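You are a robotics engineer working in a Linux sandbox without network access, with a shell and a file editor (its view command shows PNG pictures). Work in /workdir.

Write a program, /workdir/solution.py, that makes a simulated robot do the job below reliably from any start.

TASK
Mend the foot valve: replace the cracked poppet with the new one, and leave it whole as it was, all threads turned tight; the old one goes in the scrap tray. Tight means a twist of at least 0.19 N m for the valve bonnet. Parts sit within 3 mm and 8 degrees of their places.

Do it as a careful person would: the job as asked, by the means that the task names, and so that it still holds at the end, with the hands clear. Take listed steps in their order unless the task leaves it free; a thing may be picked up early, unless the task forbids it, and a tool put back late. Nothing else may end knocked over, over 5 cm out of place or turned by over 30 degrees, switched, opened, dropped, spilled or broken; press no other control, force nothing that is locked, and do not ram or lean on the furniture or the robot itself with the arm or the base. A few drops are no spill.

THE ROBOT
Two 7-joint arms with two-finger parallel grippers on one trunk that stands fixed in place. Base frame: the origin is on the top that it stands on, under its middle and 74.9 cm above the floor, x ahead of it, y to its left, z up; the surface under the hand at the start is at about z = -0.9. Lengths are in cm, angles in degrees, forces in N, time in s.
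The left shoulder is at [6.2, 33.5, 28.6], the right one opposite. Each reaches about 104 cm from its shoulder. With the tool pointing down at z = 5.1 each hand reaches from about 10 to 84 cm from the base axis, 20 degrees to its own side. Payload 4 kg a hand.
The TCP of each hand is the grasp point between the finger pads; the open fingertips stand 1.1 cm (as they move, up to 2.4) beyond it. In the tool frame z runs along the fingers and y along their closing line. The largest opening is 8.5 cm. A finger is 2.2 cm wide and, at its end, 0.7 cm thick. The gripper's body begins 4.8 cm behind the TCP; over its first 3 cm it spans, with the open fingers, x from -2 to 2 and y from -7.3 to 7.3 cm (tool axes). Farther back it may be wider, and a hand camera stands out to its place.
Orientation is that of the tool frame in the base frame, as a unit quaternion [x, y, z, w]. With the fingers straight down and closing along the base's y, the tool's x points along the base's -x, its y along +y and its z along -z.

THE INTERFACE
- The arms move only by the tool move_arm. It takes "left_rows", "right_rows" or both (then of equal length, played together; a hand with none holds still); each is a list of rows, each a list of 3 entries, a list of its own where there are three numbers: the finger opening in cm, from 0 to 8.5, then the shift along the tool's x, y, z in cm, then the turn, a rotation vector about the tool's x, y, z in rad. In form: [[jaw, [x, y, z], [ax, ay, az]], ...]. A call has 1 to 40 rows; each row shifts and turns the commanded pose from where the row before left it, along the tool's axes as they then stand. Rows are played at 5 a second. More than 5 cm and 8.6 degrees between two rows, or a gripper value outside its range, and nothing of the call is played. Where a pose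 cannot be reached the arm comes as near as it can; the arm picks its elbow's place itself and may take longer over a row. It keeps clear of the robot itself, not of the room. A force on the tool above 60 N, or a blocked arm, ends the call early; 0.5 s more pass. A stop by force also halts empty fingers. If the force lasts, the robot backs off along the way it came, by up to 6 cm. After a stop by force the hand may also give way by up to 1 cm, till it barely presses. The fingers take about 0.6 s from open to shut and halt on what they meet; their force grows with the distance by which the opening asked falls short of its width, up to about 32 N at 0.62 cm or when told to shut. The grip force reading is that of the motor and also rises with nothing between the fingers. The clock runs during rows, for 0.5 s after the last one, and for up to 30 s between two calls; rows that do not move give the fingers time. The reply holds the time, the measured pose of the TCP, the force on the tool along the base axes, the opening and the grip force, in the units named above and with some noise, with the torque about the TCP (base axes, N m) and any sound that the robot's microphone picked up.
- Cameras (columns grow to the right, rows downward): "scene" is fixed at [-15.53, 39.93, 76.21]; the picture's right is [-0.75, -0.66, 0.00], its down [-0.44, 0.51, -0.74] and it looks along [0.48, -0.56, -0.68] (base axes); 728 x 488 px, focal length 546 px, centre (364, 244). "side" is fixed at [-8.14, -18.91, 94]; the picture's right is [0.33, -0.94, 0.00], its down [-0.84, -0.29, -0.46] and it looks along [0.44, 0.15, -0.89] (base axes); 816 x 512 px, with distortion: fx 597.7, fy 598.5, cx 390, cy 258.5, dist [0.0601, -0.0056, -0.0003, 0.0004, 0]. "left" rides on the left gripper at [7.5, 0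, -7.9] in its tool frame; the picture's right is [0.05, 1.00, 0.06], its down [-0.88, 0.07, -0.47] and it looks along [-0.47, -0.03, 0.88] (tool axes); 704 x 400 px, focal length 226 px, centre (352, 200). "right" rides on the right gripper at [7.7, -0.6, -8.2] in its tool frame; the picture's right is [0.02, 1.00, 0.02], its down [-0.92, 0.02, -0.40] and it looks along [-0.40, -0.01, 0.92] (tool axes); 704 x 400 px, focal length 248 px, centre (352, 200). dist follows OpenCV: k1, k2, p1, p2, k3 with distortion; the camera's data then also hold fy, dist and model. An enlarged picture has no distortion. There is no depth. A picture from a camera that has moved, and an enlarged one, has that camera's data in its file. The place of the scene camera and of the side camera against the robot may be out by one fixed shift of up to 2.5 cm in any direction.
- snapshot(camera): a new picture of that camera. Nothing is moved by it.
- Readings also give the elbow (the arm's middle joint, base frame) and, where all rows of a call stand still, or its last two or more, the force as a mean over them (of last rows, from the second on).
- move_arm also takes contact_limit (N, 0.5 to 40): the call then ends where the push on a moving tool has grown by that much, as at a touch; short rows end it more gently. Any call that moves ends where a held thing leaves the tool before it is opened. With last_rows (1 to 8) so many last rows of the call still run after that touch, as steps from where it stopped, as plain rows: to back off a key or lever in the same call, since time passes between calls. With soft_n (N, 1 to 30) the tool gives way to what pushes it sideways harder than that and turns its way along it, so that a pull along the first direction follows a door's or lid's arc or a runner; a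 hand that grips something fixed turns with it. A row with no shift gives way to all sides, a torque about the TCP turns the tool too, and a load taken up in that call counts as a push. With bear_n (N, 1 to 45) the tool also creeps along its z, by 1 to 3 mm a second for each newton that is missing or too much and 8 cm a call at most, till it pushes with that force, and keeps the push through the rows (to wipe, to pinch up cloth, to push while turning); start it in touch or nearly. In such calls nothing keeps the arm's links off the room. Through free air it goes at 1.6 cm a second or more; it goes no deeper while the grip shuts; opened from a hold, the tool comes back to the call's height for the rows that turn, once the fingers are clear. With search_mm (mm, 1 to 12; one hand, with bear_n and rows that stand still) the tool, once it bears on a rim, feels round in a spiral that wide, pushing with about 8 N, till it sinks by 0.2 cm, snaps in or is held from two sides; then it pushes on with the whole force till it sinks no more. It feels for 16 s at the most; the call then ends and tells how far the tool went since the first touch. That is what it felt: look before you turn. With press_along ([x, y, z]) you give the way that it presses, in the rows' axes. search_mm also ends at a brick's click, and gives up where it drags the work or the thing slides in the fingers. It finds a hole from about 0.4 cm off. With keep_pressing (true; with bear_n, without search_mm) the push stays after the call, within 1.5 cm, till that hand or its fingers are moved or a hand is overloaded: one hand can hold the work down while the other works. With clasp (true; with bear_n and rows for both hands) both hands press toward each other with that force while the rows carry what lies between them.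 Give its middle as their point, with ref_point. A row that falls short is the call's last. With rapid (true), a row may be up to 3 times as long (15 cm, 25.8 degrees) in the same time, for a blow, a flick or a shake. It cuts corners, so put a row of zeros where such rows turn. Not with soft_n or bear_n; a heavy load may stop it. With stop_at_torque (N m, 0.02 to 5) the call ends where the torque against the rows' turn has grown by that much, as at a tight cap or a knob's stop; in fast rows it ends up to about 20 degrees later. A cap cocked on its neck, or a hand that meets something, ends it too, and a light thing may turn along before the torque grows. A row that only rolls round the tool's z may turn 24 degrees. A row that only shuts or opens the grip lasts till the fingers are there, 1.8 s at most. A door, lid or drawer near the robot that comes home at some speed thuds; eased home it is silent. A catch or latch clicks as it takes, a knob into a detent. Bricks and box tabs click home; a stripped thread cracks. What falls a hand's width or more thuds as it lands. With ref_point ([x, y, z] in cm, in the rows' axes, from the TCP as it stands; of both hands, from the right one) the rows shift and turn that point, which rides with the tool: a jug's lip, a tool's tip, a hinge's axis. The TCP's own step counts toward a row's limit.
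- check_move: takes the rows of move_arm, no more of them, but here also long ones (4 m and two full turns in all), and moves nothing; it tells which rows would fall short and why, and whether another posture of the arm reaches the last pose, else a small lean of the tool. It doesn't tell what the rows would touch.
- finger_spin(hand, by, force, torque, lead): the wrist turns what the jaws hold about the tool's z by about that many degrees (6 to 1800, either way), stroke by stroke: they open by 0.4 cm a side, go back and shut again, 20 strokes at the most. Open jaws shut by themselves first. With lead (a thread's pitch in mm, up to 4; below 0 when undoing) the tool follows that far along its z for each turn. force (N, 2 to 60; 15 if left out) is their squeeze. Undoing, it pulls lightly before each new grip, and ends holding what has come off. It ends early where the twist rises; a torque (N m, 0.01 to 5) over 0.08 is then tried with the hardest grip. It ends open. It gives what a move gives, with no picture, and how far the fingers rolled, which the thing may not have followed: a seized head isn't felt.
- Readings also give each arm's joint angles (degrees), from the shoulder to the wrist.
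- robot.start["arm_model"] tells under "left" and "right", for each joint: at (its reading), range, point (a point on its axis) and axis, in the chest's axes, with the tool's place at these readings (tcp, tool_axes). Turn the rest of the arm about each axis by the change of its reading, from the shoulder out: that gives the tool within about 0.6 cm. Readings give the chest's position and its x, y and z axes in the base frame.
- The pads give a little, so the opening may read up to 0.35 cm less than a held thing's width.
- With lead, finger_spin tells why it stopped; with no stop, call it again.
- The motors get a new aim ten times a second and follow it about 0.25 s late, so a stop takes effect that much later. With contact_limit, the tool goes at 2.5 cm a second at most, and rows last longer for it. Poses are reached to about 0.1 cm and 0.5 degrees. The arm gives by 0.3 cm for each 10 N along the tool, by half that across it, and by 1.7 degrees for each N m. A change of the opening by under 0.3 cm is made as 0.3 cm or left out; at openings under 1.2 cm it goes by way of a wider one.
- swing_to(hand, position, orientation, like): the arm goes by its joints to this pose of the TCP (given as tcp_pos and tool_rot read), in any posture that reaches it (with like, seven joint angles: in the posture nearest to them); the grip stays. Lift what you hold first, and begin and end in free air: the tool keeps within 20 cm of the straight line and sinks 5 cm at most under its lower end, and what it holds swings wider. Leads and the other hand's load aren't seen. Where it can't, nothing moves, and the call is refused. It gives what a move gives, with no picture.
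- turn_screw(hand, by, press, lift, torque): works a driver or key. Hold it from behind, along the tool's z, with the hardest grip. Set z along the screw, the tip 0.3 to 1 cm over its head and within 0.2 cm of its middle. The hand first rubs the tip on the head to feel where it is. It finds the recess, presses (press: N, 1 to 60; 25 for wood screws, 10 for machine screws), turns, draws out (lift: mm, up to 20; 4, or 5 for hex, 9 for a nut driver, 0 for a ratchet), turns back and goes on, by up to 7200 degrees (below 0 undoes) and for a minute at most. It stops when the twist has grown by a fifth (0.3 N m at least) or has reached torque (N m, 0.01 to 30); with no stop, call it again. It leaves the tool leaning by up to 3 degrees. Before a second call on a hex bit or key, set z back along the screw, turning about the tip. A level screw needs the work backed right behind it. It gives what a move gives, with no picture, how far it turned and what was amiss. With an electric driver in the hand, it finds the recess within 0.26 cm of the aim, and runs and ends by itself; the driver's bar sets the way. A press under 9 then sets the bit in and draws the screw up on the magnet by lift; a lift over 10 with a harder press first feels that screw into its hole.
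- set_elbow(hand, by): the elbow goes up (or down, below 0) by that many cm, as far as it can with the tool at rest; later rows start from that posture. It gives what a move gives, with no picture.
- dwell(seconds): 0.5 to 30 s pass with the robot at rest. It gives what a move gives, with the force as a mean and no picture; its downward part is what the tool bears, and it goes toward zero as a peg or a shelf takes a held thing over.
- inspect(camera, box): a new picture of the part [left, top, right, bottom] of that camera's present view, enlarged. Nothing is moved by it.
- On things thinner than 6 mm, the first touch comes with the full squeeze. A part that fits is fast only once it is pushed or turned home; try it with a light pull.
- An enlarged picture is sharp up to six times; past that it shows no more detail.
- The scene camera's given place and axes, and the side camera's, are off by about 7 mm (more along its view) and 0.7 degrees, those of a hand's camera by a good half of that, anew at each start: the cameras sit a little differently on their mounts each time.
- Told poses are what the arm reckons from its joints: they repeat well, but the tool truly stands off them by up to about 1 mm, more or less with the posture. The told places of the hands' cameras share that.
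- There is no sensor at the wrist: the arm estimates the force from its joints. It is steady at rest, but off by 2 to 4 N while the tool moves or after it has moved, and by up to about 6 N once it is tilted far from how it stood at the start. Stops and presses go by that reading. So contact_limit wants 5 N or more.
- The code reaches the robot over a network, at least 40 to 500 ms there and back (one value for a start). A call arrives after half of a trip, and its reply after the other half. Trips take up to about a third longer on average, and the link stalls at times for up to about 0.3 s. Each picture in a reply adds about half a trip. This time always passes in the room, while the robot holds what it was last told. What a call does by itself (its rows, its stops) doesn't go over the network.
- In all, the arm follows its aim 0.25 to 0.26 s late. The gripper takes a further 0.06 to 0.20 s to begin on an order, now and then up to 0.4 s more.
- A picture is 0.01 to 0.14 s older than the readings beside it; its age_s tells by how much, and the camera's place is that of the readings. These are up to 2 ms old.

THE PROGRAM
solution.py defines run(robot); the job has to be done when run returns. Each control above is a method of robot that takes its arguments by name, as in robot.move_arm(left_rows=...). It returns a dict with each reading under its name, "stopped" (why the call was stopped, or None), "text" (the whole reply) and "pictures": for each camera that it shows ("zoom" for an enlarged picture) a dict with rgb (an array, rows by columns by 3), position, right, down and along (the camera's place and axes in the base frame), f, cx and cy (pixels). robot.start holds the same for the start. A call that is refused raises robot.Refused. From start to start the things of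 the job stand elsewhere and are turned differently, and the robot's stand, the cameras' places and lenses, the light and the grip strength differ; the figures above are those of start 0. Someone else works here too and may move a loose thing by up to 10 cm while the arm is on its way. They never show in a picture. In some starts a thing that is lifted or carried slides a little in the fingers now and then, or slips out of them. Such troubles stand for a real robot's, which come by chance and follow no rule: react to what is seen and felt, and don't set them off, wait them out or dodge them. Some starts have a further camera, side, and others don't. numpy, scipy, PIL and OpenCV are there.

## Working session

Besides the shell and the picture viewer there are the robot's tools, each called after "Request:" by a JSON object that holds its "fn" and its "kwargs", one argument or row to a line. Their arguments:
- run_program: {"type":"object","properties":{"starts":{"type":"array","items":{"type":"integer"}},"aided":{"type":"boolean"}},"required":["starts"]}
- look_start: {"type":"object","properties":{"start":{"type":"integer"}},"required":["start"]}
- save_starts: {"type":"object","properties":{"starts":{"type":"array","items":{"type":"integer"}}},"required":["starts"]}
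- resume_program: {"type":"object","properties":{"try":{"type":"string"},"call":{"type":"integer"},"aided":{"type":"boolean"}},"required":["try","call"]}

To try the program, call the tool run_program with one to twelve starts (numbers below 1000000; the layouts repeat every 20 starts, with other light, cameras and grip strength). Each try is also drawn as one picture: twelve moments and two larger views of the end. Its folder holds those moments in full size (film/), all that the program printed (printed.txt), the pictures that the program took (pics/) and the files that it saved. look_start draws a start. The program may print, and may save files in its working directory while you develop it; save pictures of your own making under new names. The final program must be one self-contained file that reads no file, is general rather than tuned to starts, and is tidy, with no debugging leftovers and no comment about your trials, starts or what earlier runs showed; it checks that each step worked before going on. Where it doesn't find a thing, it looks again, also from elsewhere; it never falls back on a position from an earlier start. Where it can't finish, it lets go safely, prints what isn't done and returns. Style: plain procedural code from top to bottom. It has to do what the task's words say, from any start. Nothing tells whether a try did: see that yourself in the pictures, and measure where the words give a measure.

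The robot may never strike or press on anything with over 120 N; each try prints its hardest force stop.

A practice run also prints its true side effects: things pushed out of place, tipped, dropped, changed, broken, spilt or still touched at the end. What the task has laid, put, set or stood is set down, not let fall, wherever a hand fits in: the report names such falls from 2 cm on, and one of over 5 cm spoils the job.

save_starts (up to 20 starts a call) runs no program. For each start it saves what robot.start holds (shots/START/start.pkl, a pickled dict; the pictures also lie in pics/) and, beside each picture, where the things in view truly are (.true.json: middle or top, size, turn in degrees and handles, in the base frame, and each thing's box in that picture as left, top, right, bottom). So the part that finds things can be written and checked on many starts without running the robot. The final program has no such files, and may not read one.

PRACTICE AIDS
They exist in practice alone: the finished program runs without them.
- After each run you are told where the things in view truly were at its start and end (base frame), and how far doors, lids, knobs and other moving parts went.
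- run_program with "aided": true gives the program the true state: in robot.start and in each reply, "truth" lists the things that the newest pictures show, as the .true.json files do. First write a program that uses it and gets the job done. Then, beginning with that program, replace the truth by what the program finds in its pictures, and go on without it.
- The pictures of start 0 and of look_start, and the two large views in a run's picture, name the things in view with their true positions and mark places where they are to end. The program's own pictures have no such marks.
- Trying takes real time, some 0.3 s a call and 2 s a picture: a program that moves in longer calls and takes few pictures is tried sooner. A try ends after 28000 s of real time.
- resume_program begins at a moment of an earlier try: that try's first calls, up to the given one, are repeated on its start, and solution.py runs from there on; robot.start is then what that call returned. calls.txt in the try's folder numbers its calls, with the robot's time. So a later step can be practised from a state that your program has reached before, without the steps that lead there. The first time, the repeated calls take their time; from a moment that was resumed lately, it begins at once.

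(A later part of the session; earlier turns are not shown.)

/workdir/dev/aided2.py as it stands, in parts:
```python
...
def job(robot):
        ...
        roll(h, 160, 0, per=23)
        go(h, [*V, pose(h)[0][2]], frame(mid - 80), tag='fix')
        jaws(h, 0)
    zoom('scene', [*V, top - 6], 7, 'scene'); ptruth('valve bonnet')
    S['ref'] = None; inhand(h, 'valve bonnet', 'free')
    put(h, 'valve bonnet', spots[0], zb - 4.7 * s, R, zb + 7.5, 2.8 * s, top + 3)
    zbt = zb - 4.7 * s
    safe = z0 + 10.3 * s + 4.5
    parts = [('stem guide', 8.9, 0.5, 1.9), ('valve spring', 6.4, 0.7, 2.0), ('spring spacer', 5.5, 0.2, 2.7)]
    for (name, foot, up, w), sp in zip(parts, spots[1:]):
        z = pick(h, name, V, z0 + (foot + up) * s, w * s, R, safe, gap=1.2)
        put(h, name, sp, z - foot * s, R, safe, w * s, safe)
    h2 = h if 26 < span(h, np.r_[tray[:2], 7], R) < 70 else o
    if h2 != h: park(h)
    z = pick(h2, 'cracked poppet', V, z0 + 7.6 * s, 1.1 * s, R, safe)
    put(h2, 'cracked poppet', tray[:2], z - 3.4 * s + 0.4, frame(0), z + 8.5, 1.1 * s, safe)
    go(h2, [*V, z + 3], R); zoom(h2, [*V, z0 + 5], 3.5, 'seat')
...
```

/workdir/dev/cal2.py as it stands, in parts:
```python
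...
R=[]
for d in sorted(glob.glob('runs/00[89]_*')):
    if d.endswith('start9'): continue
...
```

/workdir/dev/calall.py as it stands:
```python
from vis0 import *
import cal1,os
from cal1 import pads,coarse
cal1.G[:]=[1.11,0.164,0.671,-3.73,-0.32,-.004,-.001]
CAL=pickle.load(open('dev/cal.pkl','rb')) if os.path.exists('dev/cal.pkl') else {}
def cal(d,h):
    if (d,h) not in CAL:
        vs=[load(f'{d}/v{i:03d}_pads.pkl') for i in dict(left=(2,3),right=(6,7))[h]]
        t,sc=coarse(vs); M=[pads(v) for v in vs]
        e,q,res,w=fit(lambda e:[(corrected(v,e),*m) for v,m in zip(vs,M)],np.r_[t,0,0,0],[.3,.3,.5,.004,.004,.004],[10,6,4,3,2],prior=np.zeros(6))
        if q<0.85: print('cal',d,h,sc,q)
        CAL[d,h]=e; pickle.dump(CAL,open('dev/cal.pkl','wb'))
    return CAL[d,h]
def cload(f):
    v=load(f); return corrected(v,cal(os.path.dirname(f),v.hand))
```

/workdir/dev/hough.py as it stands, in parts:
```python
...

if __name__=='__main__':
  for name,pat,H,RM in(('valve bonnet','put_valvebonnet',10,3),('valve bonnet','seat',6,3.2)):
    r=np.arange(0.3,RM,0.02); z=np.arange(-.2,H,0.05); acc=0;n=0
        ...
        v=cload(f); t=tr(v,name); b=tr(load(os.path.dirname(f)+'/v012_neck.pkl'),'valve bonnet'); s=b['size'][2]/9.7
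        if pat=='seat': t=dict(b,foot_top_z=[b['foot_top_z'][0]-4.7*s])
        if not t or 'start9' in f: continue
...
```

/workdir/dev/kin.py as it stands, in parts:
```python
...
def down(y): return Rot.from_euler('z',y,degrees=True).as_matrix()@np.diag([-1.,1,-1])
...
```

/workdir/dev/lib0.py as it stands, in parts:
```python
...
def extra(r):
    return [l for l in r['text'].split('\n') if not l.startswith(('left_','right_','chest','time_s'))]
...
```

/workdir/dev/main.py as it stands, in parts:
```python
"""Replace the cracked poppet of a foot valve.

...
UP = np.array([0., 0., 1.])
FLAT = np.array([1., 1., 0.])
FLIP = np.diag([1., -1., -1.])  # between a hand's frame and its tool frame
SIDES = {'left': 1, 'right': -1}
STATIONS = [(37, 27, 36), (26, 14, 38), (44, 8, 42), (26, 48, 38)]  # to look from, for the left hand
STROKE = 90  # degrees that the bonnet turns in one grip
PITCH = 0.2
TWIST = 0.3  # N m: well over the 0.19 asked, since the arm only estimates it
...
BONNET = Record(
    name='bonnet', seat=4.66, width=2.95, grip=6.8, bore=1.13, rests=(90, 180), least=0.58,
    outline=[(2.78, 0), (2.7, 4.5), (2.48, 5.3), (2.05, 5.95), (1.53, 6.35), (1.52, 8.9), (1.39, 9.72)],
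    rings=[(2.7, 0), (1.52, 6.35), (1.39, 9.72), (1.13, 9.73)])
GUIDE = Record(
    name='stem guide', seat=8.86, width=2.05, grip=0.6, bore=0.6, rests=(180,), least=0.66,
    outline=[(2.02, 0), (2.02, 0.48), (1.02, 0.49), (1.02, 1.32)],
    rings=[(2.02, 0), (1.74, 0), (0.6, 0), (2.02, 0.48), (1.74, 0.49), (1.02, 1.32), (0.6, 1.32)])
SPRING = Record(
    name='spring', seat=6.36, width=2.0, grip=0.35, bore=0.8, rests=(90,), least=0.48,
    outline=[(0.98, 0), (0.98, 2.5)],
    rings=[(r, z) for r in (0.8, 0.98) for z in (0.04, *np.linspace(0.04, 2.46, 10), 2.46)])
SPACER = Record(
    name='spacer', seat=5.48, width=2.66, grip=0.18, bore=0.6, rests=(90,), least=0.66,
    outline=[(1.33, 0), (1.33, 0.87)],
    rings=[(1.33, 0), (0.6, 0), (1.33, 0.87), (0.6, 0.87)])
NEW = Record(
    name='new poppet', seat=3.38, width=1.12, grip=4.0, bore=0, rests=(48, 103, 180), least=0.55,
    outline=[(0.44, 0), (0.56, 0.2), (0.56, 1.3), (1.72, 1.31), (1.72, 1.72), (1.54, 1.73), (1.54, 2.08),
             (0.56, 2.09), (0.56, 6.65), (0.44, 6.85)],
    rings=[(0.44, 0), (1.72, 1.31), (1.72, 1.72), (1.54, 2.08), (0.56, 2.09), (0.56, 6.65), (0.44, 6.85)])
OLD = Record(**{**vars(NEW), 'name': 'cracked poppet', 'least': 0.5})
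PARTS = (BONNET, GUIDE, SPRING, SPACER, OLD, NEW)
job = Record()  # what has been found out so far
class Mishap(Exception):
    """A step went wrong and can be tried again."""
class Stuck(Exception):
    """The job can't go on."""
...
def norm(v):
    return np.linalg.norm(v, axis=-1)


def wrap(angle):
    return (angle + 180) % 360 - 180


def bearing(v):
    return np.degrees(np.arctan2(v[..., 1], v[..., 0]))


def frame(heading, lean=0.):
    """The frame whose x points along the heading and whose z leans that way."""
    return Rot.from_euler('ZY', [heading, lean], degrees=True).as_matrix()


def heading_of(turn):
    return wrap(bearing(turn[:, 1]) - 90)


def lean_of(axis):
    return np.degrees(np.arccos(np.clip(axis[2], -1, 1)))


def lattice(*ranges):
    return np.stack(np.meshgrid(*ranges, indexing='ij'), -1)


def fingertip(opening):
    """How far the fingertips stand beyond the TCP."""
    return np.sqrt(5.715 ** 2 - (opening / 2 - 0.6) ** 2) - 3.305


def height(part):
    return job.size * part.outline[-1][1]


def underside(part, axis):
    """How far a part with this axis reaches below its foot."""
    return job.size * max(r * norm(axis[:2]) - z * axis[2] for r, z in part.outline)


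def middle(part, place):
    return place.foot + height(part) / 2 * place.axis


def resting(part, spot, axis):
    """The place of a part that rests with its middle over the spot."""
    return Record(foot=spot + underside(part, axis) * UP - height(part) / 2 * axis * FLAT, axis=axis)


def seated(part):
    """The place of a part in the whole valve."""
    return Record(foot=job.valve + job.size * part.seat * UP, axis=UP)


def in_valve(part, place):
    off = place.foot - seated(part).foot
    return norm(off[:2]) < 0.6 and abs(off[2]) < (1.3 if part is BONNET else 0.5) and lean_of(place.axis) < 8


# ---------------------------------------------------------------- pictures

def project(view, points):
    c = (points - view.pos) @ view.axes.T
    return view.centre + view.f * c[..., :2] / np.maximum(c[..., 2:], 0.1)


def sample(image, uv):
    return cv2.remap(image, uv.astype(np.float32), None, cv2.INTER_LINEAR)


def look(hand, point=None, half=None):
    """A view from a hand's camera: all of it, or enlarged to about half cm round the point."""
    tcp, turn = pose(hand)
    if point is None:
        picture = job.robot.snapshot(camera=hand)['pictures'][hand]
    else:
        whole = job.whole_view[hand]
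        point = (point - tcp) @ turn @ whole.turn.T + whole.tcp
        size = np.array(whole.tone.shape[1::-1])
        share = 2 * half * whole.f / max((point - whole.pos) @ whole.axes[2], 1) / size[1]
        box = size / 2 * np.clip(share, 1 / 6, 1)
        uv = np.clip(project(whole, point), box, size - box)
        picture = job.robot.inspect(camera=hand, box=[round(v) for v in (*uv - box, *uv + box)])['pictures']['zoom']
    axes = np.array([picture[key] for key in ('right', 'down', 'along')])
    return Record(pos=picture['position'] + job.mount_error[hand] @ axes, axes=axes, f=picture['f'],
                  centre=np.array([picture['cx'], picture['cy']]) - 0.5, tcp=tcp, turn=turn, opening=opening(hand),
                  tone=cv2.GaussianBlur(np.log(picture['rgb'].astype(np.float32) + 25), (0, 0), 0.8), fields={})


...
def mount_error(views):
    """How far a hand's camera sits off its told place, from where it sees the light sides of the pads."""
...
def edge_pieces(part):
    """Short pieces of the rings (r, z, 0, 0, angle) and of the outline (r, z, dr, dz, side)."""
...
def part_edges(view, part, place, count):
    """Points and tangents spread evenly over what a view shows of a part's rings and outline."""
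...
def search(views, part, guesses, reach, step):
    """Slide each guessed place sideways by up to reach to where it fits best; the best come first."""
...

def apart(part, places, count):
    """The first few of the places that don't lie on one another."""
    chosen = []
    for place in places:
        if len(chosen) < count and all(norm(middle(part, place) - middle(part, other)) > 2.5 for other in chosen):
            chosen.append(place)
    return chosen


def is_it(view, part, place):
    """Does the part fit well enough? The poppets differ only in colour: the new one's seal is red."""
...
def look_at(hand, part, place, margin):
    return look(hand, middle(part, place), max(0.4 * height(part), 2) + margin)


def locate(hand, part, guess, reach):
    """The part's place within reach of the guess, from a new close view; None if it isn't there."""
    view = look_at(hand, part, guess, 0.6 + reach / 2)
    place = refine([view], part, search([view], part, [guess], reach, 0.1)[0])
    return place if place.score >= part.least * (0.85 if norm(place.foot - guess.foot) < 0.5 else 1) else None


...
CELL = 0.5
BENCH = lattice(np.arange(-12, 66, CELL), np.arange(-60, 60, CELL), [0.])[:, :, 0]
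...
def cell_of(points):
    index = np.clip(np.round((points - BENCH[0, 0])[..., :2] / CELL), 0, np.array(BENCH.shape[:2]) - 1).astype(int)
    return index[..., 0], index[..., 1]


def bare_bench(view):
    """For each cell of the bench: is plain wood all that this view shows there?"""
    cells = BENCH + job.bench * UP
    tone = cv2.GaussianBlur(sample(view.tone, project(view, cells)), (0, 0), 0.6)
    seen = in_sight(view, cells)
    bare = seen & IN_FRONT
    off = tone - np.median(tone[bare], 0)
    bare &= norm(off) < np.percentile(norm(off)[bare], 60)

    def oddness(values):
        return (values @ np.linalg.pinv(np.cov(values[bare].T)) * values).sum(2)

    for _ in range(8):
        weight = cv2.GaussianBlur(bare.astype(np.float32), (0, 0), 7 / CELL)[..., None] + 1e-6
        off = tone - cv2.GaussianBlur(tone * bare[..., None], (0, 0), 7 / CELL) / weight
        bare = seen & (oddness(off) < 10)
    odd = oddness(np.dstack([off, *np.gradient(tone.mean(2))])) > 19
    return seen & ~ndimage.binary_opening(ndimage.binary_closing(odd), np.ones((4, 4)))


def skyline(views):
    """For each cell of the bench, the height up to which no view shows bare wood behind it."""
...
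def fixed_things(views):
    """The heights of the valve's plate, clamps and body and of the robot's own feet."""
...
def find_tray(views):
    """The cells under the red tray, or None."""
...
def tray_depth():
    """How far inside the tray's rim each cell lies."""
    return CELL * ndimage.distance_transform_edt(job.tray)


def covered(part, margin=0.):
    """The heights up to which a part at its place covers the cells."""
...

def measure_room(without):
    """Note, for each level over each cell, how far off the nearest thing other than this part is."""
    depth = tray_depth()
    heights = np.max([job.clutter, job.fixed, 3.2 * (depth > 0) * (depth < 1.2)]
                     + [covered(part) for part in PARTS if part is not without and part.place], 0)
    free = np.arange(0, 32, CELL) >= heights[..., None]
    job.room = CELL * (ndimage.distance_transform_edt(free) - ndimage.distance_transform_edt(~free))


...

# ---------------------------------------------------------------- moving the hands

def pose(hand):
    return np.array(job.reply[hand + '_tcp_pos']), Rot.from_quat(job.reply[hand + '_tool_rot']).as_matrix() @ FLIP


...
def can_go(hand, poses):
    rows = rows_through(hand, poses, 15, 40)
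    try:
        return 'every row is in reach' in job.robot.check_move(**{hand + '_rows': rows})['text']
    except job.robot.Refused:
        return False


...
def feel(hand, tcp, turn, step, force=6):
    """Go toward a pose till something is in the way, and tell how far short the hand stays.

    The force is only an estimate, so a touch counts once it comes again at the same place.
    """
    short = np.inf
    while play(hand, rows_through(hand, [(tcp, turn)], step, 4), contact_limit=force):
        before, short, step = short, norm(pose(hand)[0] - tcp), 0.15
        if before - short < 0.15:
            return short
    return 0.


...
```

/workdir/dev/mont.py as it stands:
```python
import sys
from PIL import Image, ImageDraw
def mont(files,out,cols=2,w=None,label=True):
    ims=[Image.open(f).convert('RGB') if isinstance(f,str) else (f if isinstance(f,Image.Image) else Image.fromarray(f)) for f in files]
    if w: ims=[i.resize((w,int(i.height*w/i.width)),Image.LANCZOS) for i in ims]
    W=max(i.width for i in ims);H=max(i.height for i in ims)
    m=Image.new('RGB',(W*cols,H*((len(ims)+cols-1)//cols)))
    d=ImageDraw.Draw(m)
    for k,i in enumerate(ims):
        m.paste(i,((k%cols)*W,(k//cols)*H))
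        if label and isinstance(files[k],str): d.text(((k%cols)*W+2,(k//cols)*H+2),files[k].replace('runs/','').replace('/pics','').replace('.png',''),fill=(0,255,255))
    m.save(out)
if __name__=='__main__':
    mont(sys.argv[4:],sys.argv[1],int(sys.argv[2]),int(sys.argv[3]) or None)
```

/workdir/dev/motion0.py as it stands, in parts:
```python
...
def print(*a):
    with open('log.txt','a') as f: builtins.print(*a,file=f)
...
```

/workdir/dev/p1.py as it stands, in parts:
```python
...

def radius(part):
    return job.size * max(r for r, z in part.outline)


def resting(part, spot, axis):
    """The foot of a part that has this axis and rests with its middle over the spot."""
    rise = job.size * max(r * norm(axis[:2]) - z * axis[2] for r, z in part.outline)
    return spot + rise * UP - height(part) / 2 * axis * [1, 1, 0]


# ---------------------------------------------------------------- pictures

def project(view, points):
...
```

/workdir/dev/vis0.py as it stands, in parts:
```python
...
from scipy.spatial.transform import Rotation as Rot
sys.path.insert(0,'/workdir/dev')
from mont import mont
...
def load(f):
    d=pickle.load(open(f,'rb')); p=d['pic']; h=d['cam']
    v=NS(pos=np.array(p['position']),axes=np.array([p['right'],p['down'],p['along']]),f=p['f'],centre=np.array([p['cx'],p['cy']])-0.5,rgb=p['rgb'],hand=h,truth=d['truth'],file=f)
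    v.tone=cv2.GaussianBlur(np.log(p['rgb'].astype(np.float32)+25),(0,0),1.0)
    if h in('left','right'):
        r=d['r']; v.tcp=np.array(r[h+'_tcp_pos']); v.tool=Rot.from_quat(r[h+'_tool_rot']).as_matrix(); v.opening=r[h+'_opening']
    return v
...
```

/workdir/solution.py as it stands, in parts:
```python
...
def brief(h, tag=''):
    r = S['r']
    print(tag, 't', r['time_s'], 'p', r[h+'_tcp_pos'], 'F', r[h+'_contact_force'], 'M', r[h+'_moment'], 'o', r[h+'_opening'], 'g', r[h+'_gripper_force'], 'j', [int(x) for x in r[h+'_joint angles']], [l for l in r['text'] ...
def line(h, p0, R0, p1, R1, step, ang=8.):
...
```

View /tmp/a.png

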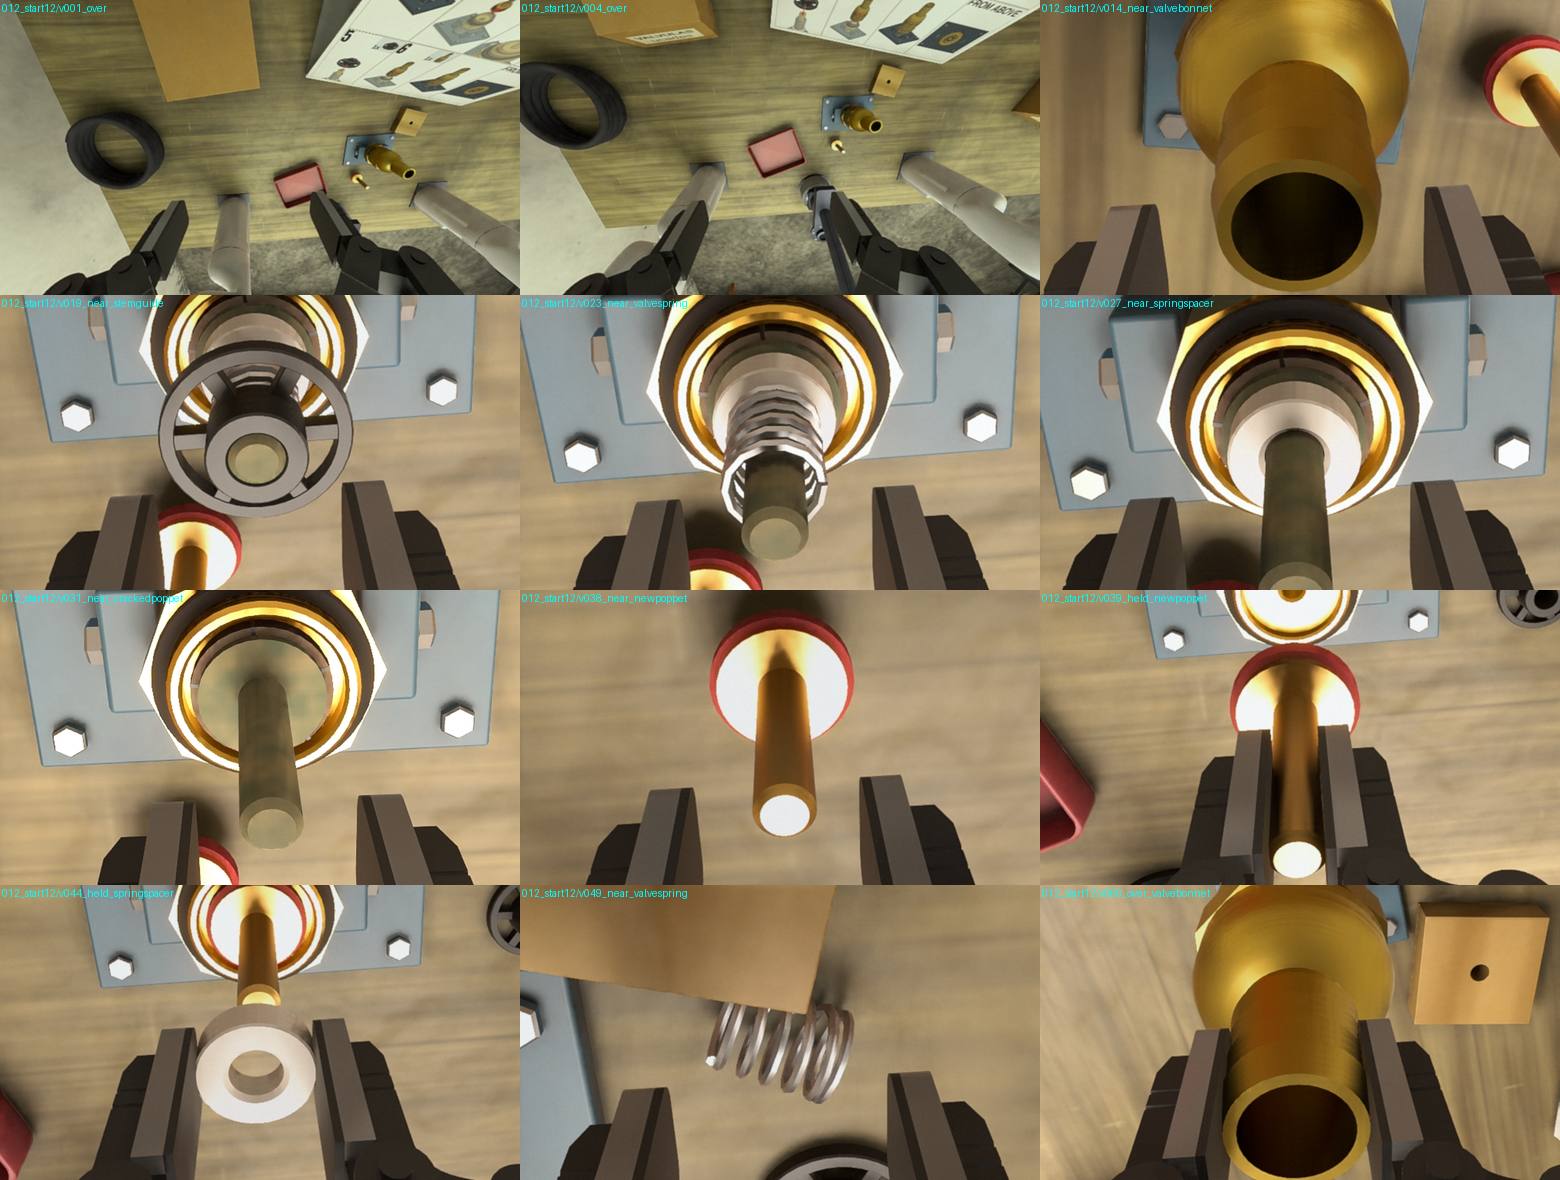

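```bash
cd /workdir && cp dev/main.py dev/main_v0.py && cat > dev/off.py <<'EOF'
import sys,os,glob,pickle,time
sys.path.insert(0,'/workdir/dev')
from mont import mont
import calall
exec(open('/workdir/dev/main.py').read())
for _p in PARTS: _p.pieces=edge_pieces(_p); _p.place=None
job.shoulder={'left':np.array([6,33,28.58]),'right':np.array([6,-33,28.58])}
def mk(rgb,**k):
    return Record(rgb=rgb,tone=cv2.GaussianBlur(np.log(rgb.astype(np.float32)+25),(0,0),0.8),fields={},**k)
def raw(f):
    v=calall.load(f)
    return mk(v.rgb,pos=v.pos,axes=v.axes,f=v.f,centre=v.centre,tcp=v.tcp,turn=v.tool@FLIP,opening=v.opening,truth=v.truth,file=f,cam=v.hand)
CAL2=pickle.load(open('dev/cal2.pkl','rb')) if os.path.exists('dev/cal2.pkl') else {}
def cal2(d,h):
    if (d,h) not in CAL2:
        CAL2[d,h]=mount_error([raw(f'{d}/v{i:03d}_pads.pkl') for i in dict(left=(2,3),right=(6,7))[h]]); pickle.dump(CAL2,open('dev/cal2.pkl','wb'))
    return CAL2[d,h]
def old(f):
    v=raw(f); v.pos=v.pos+cal2(os.path.dirname(f),v.cam)[0]@v.axes; return v
def new(f):
    d=pickle.load(open(f,'rb')); rgb=cv2.imdecode(d.pop('png'),1); return mk(rgb,file=f,**d)
NAMES={'bonnet':'valve bonnet','stem guide':'stem guide','spring':'valve spring','spacer':'spring spacer','new poppet':'new poppet','cracked poppet':'cracked poppet'}
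def tr(v,name):
    for x in v.truth:
        if x['name']==NAMES.get(name,name) and 'centre' in x: return x
_T={}
def setup(d):
    if d not in _T:
        T={}
        for f in sorted(glob.glob(d+'/v0*_over.pkl')+glob.glob(d+'/v0*_neck.pkl')):
            for x in pickle.load(open(f,'rb'))['truth']:
                if 'centre' in x: T[x['name']]=x
        _T[d]=T
    T=_T[d]; b=T['valve bonnet']; z0=T['leaflet']['foot_top_z'][0]
    job.size=(b['foot_top_z'][1]-z0+b['size'][2])/(14.36+9.7); job.bench=z0; job.valve=np.r_[b['centre'][:2],z0]
    return T
def draw(v,part,pl,scale=1,col=(0,255,0),im=None):
    if im is None: im=cv2.resize(v.rgb,None,fx=scale,fy=scale,interpolation=cv2.INTER_CUBIC)
    P=part_edges(v,part,pl,160)[0]
    for u in (project(v,P)+.5)*scale-.5:
        cv2.circle(im,(int(u[0]*16),int(u[1]*16)),16,col,-1,cv2.LINE_AA,4)
    return im
def mapimg(h,top=12):
    return cv2.resize(cv2.applyColorMap(np.clip(h/top*255,0,255).astype(np.uint8)[::-1,::-1].copy(),cv2.COLORMAP_TURBO)[...,::-1],None,fx=2,fy=2,interpolation=cv2.INTER_NEAREST)
RUNS=[d for d in sorted(glob.glob('runs/00[89]_*')+glob.glob('runs/012_*')) if not d.endswith('start10')]
np.set_printoptions(precision=2,suppress=True,linewidth=200)
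EOF
cat > /tmp/t1.py <<'EOF'
exec(open('/workdir/dev/off.py').read())
ims=[]
for d in ['runs/009_start5','runs/009_start6','runs/009_start9','runs/012_start14']:
    T=setup(d); V=[old(f) for f in sorted(glob.glob(d+'/v0*_over.pkl'))]
    t=time.time(); sk=skyline(V); fx=fixed_things(V); job.tray=find_tray(V); print(d,time.time()-t)
    ortho=sample(V[3].rgb,project(V[3],BENCH+job.bench*UP))
    ims+=[cv2.resize(ortho[::-1,::-1].copy(),None,fx=2,fy=2),mapimg(sk),mapimg(np.maximum(fx,3.2*(tray_depth()>0)*(tray_depth()<1.2)))]
mont(ims,'/tmp/a.png',3)
EOF
python /tmp/t1.py; grep -h "fall short" runs/006_start6/printed.txt runs/010_start9/*.txt | sed 's/[0-9.-]\+/N/g' | cut -c1-220 | sort | uniq -c | sort -rn | head
```

```text
runs/009_start5 0.5960617065429688
runs/009_start6 0.6257326602935791
runs/009_start9 0.6326072216033936
runs/012_start14 0.5920586585998535
      1 N N right hand would fall short: row N (row N: the arm would meet the robot's body; short by N cm and N degrees; no clear posture reaches the last pose from here; it does with the tool turned by [N, N, N] degrees about t
```

View /tmp/a.png

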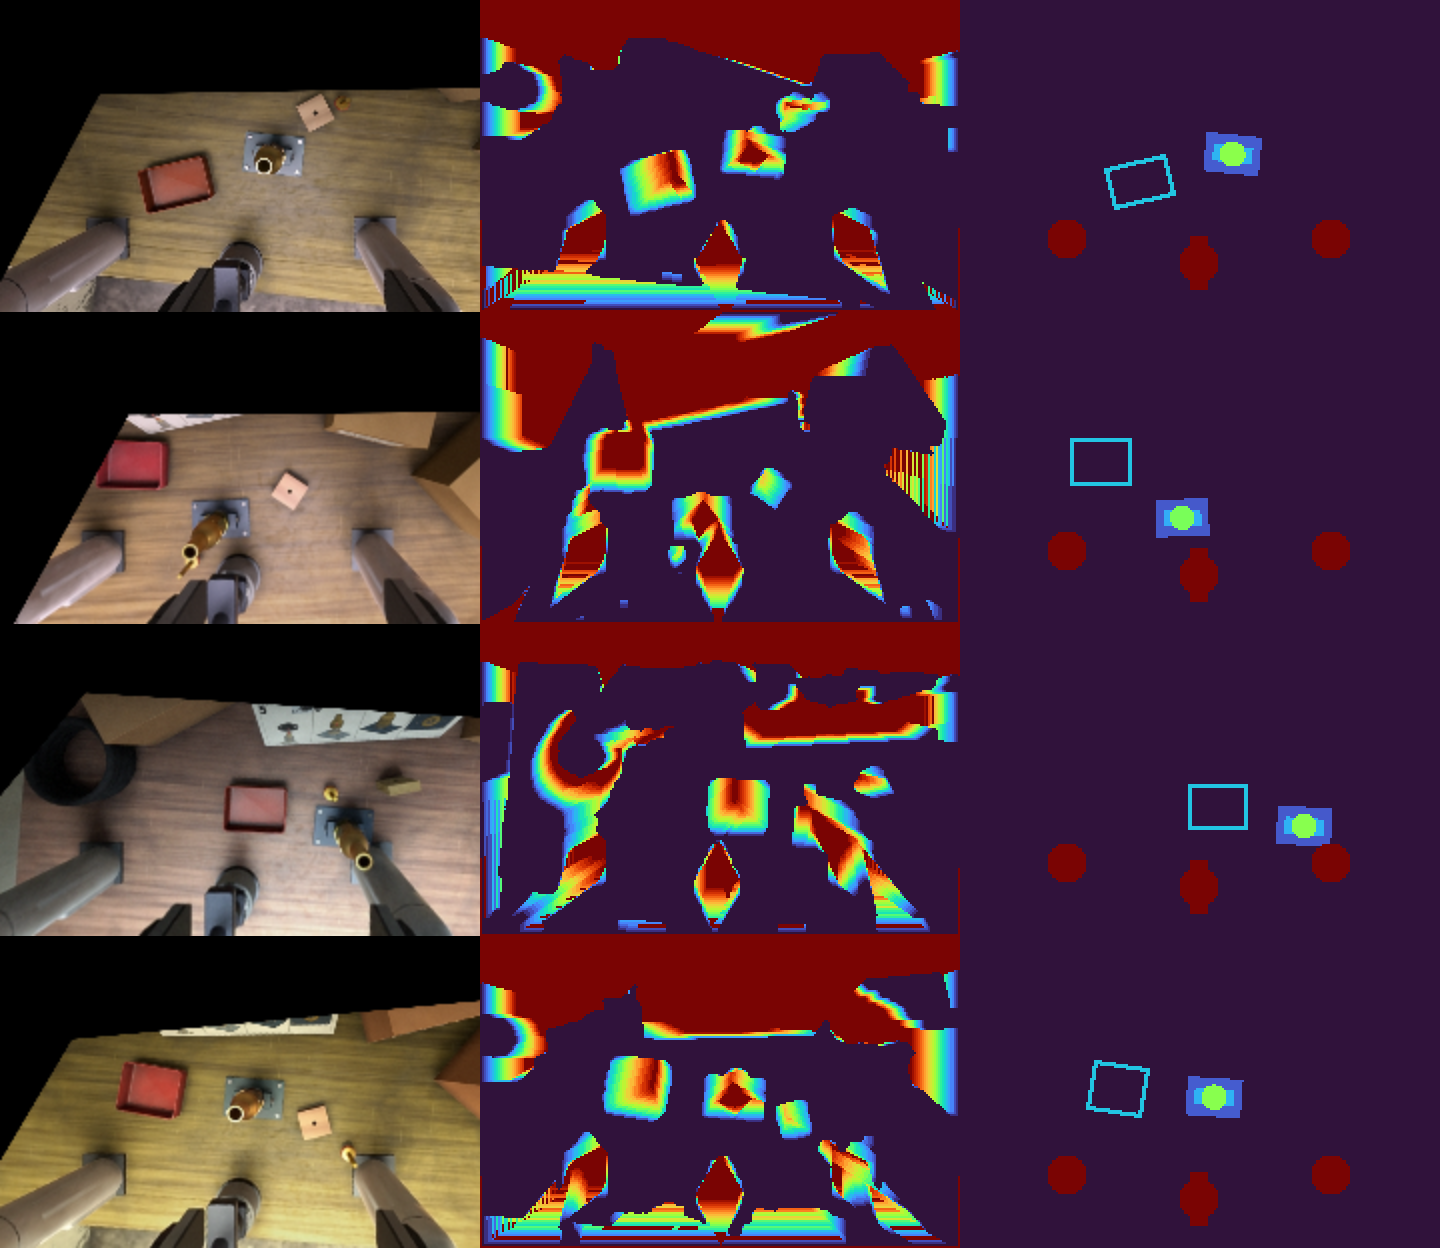

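```bash
cd /workdir && python - <<'EOF'
src=open('dev/main.py').read()
head=src[:src.index('# ---------------------------------------------------------------- moving the hands')]

def rep(a,b):
    global head
    assert head.count(a)==1,(a,head.count(a))
    head=head.replace(a,b)

rep('''STROKE = 90 ''','''HEADINGS = np.arange(-180, 180, 15)
GAP = 1.4  # by which the jaws open wider than the part between them
STROKE = 90 ''')
rep("rests=(90, 180), least=0.58","rests=(90,), least=0.58")
rep('''    return Rot.from_euler('ZY', [heading, lean], degrees=True).as_matrix()''',
    '''    return Rot.from_euler('ZY', np.stack(np.broadcast_arrays(heading, lean), -1), degrees=True).as_matrix()''')
rep("bearing(turn[:, 1])","bearing(turn[..., 1])")
rep('''def underside(part, axis):
    """How far a part with this axis reaches below its foot."""
    return job.size * max(r * norm(axis[:2]) - z * axis[2] for r, z in part.outline)
''','''def radius(part):
    return job.size * max(part.outline)[0]


def underside(part, axis):
    """How far a part with this axis reaches below its foot."""
    return job.size * np.max([r * norm(axis[..., :2]) - z * axis[..., 2] for r, z in part.outline], 0)


def top(part, place):
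    return place.foot[2] + underside(part, -place.axis)
''')
rep('''    return Record(foot=spot + underside(part, axis) * UP - height(part) / 2 * axis * FLAT, axis=axis)
''','''    return Record(foot=spot + underside(part, axis)[..., None] * UP - height(part) / 2 * axis * FLAT, axis=axis)


def resting_axes(part):
    return [UP] + [frame(heading, lean)[:, 2] for lean in part.rests for heading in range(0, 360, 12 if lean < 180 else 360)]
''')
rep('''    return norm(off[:2]) < 0.6 and abs(off[2]) < (1.3 if part is BONNET else 0.5) and lean_of(place.axis) < 8
''','''    return norm(off[:2]) < 0.6 and abs(off[2]) < (1.3 if part is BONNET else 0.5) and lean_of(place.axis) < 8


def where(part):
    centre = middle(part, part.place)
    if in_valve(part, part.place):
        return 'valve'
    if tray_depth()[cell_of(centre)] > 1.2:
        return 'tray'
    return 'bench' if norm((centre - job.valve)[:2]) > 7 else 'plate'
''')
rep('''def apart(part, places, count):''','''def best_fit(views, part, guess):
    """Fit a part of which neither the height nor the way it lies is known yet."""
    centre = middle(part, guess)
    sight = (views[0].pos - centre) / (views[0].pos - centre)[2]
    guesses = [Record(foot=centre + rise * sight - height(part) / 2 * axis, axis=axis)
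               for axis in resting_axes(part) for rise in (np.arange(-1, 3.1, 0.5) if views[1:] else [0])]
    fits = [refine(views, part, refine(views, part, place, 0.3, 0.08), 0.2, 0.04)
            for place in search(views, part, guesses, 1.8, 0.2)[:3]]
    return max(fits, key=lambda place: place.score)


def apart(part, places, count):''')
rep(head[head.index('def measure_room(without):'):],'''def measure_room(without=None):
    """Note, for each level over each cell, how far off the nearest thing other than this part is."""
    depth = tray_depth()
    heights = np.max([job.clutter, job.fixed, 3.2 * (depth > 0) * (depth < 1.2)]
                     + [covered(part) for part in PARTS if part is not without and part.place], 0)
    if not np.array_equal(heights, job.heights):
        job.heights = heights
        job.room = CELL * (ndimage.distance_transform_edt(np.arange(0, 38, CELL) >= heights[..., None]) - 0.5)


def room_at(points):
    over = points[..., 2] - job.bench
    level = np.clip(np.round(over / CELL), 0, job.room.shape[2] - 1).astype(int)
    return np.minimum(job.room[(*cell_of(points), level)], over)


''')

tail='''# ---------------------------------------------------------------- choosing poses

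def crowding(tcp, turn, width, load=()):
    """How hard pressed for room a hand is in these poses: 1 for each of its parts that just touches something."""
    half = [(0, width / 2 + 0.1, 1.1, 1.1), (0, width / 2 + 0.5, 3, 1.3), (0, 0.3 * width + 2.8, 5.7, 1.6),
            (0, 0.13 * width + 4.4, 8, 2), (8, 4, 12.3, 2.4)]
    balls = half + [(x, -y, z, r) for x, y, z, r in half]
    balls += [(8, 0, 12.3, 2.4), (6, 0, 16, 2.6), (0, 0, 12.5, 4), (0, 0, 19, 4.6), (0, 0, 26, 4.6), (0, 0, 33, 5.5)]
    balls = np.vstack([np.array(balls) - [0, 0, fingertip(width), 0], *load])
    centres = tcp[..., None, :] + balls[:, :3] @ np.swapaxes(turn, -1, -2)
    return np.exp(1.5 * (balls[:, 3] - room_at(centres))).sum(-1)


def stretch(hand, wrist):
    """How near the arm is to being folded up or, once it has risen, stretched out: 10 at the limit."""
    arm = wrist - job.shoulder[hand]
    risen = np.hypot(norm(arm[..., :2]), arm[..., 2] + 12)
    return np.exp((27.5 - norm(arm)) / 1.3) + np.exp(np.minimum(risen - 69, 30) / 1.3)


def strain(hand, tcp, turn, width):
    """What speaks against these poses: little room, the arm's limits, and mishaps in ones like them."""
    wrist = tcp + 31 * turn[..., 2]
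    roll = wrap(heading_of(turn) - bearing(wrist - job.shoulder[hand]))
    cost = crowding(tcp, turn, width) + stretch(hand, wrist) + (roll / 115) ** 4
    for place, way in job.failed[hand]:
        cost += 7 * np.exp(-(norm((tcp - place)[..., :2]) / 4) ** 2 - 2 * ((turn - way) ** 2).sum((-1, -2)))
    return cost


def fuss(hand, heading):
    """What speaks against a change of hands or of heading."""
    return abs(wrap(heading - heading_of(pose(hand)[1]))) / 150 + 1.5 * (job.stance[hand] != 'working')


def strain_holding(hold, tcp, turn):
    """The strain of a pose with this hold; on the bonnet, that of a whole stroke."""
    swept = (-STROKE / 2, 0, STROKE / 2) if hold.part is BONNET and hold.true else (0,)
    return np.max([strain(hold.hand, tcp, frame(angle) @ turn, hold.width + GAP) for angle in swept], 0)


def free_spots(hands, size):
    """The best spots on the bench for a thing of this radius, and what speaks against each."""
    spots, room = (BENCH + job.bench * UP)[::3, ::3].reshape(-1, 3), job.room[::3, ::3, 0].ravel()
    cost = 15 * np.exp((size - room) / 1.3) + 0.07 * norm(spots - job.valve) + ((spots[:, 0] - 23) / 14) ** 4
    cost += sum(np.minimum(stretch(hand, spots + 34 * UP), limit) for hand, limit in zip(hands, (50, 3)))
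    best = np.argsort(cost)[:80]
    return spots[best], cost[best]


def targets(part, hand, goal):
    """Spots to set a part on and what speaks against each; the bench serves as a stop on the way."""
    if goal == 'bench':
        return free_spots([hand], radius(part))
    spots, cost = free_spots([hand, other(hand)], radius(part))
    if goal == 'valve':
        return np.vstack([spots, seated(part).foot]), np.append(cost + 25, 0)
    depth = tray_depth()[::2, ::2]
    inside = BENCH[::2, ::2][depth > 3.2] + (job.bench + 0.4) * UP
    return np.vstack([spots, inside]), np.append(cost + 25, 0.5 * norm(inside - inside.mean(0)))


def best_put(hold, spots, price):
    """The best way to set down what is held: upright, else tipped so far that it topples, else as it lay."""
    puts = []
    price = price + 1e3 * (norm((spots - job.valve)[:, :2]) < 1) * (not hold.true)
    for lean, detour in [(0, 0), (hold.lean, 9)] + [(70, 4), (-70, 4)] * (abs(hold.lean) > 135):
        if abs(wrap(lean + hold.slant)) <= 65.5 and (lean or not detour):
            place, turn = resting(hold.part, spots[:, None], frame(HEADINGS, lean)[..., 2]), frame(HEADINGS, lean + hold.slant)
            tcp = place.foot - turn @ hold.foot
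            cost = detour + price[:, None] + strain_holding(hold, tcp, turn) + (HEADINGS != hold.heading)
            if lean:
                cost += strain(hold.hand, place.foot + 3 * UP, frame(bearing(-place.axis), -55), hold.width)
            i, j = np.unravel_index(cost.argmin(), cost.shape)
            puts.append(Record(cost=cost[i, j], tcp=tcp[i, j], turn=turn[j], place=Record(foot=place.foot[i, j], axis=place.axis[j])))
    return min(puts, key=lambda put: put.cost)


def hold_on(part, place, hand, heading, hand_lean):
    """How a hand takes a part across its axis. slant: the hand's lean against that axis; foot: the
    part's foot in the hand's frame; true: the hold is exact enough to fit the part into the valve."""
    lean = float(np.degrees(np.arctan2(place.axis @ frame(heading)[:, 0], place.axis[2])))
    turn, slant = frame(heading, hand_lean), wrap(hand_lean - lean)
    across = np.sin(np.radians(slant))
    if abs(lean) < 135:
        width = job.size * part.width
        tips = place.foot + frame(heading, lean) @ [-0.6 * across ** 3, 0, job.size * part.grip + 1.1 * abs(across)]
    else:
        width = 2 * radius(part)
        tips = place.foot + job.size * (max(part.outline)[1] - 0.2) * place.axis - 0.9 * turn[:, 2]
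    floor = place.foot[2] - underside(part, place.axis)
    tcp = tips + fingertip(width) * turn[:, 2] + max(0, floor + 0.18 + 1.1 * abs(turn[2, 0]) - tips[2]) * UP
    return Record(part=part, place=place, hand=hand, heading=heading, hand_lean=hand_lean, lean=lean, slant=slant, width=width,
                  tcp=tcp, turn=turn, foot=(place.foot - tcp) @ turn, true=lean == 0 and (slant == 0 or part is not BONNET))


def holds_on(part, hand):
    """All the ways in which this hand could take the part."""
    places, lean = [part.place], lean_of(part.place.axis)
    if part in (SPRING, SPACER) and lean > 45:  # the same from both ends
        places.append(Record(foot=part.place.foot + height(part) * part.place.axis, axis=-part.place.axis))
    headings = wrap(bearing(part.place.axis) + np.array([0, 180])) if 0 < lean < 180 else HEADINGS
    leans = range(-65, 66, 5) if lean else [0] if part is BONNET and where(part) == 'valve' else range(-30, 31, 15)
    holds = [hold_on(part, place, hand, heading, hand_lean) for place in places for heading in headings for hand_lean in leans]
    return [hold for hold in holds if abs(hold.slant) < 110 or lean > 135]


def best_hold(part, goal):
    """The hold that serves best for taking the part and setting it down again."""
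    measure_room(part)
    options = []
    for hand in SIDES:
        spots = targets(part, hand, goal)
        for hold in holds_on(part, hand):
            taking = strain_holding(hold, hold.tcp, hold.turn)
            if taking < 30:
                slanting = abs(hold.hand_lean) / (10 if hold.lean == 0 else 60)
                options.append((taking + slanting + fuss(hand, hold.heading) + best_put(hold, *spots).cost, hold))
    if not options:
        raise Stuck(f'no hand can get at the {part.name}')
    return min(options, key=lambda option: option[0])[1]


# ---------------------------------------------------------------- moving the hands

def other(hand):
    return 'left' if hand == 'right' else 'right'


def pose(hand):
    return np.array(job.reply[hand + '_tcp_pos']), Rot.from_quat(job.reply[hand + '_tool_rot']).as_matrix() @ FLIP


def opening(hand):
    return job.reply[hand + '_opening']


def steps_through(hand, poses, step, swing):
    """Steps that lead straight from pose to pose; the wrist rolls the way that keeps it off its stops."""
    steps = [pose(hand)]
    for end in poses:
        places, turns = map(np.array, zip(steps[-1], end))
        outward = bearing(places - job.shoulder[hand])
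        headings = outward + wrap(heading_of(turns) - outward)
        leans = Rot.from_matrix(frame(-headings) @ turns).as_rotvec(degrees=True)
        a, b = np.column_stack([places, headings, leans])
        for way in np.linspace(a, b, 2 + int(max(norm((b - a)[:3]) / step, norm((b - a)[3:]) / swing)))[1:]:
            steps.append((way[:3], frame(way[3]) @ Rot.from_rotvec(way[4:], degrees=True).as_matrix()))
    return steps


def rows_through(hand, poses, step, swing):
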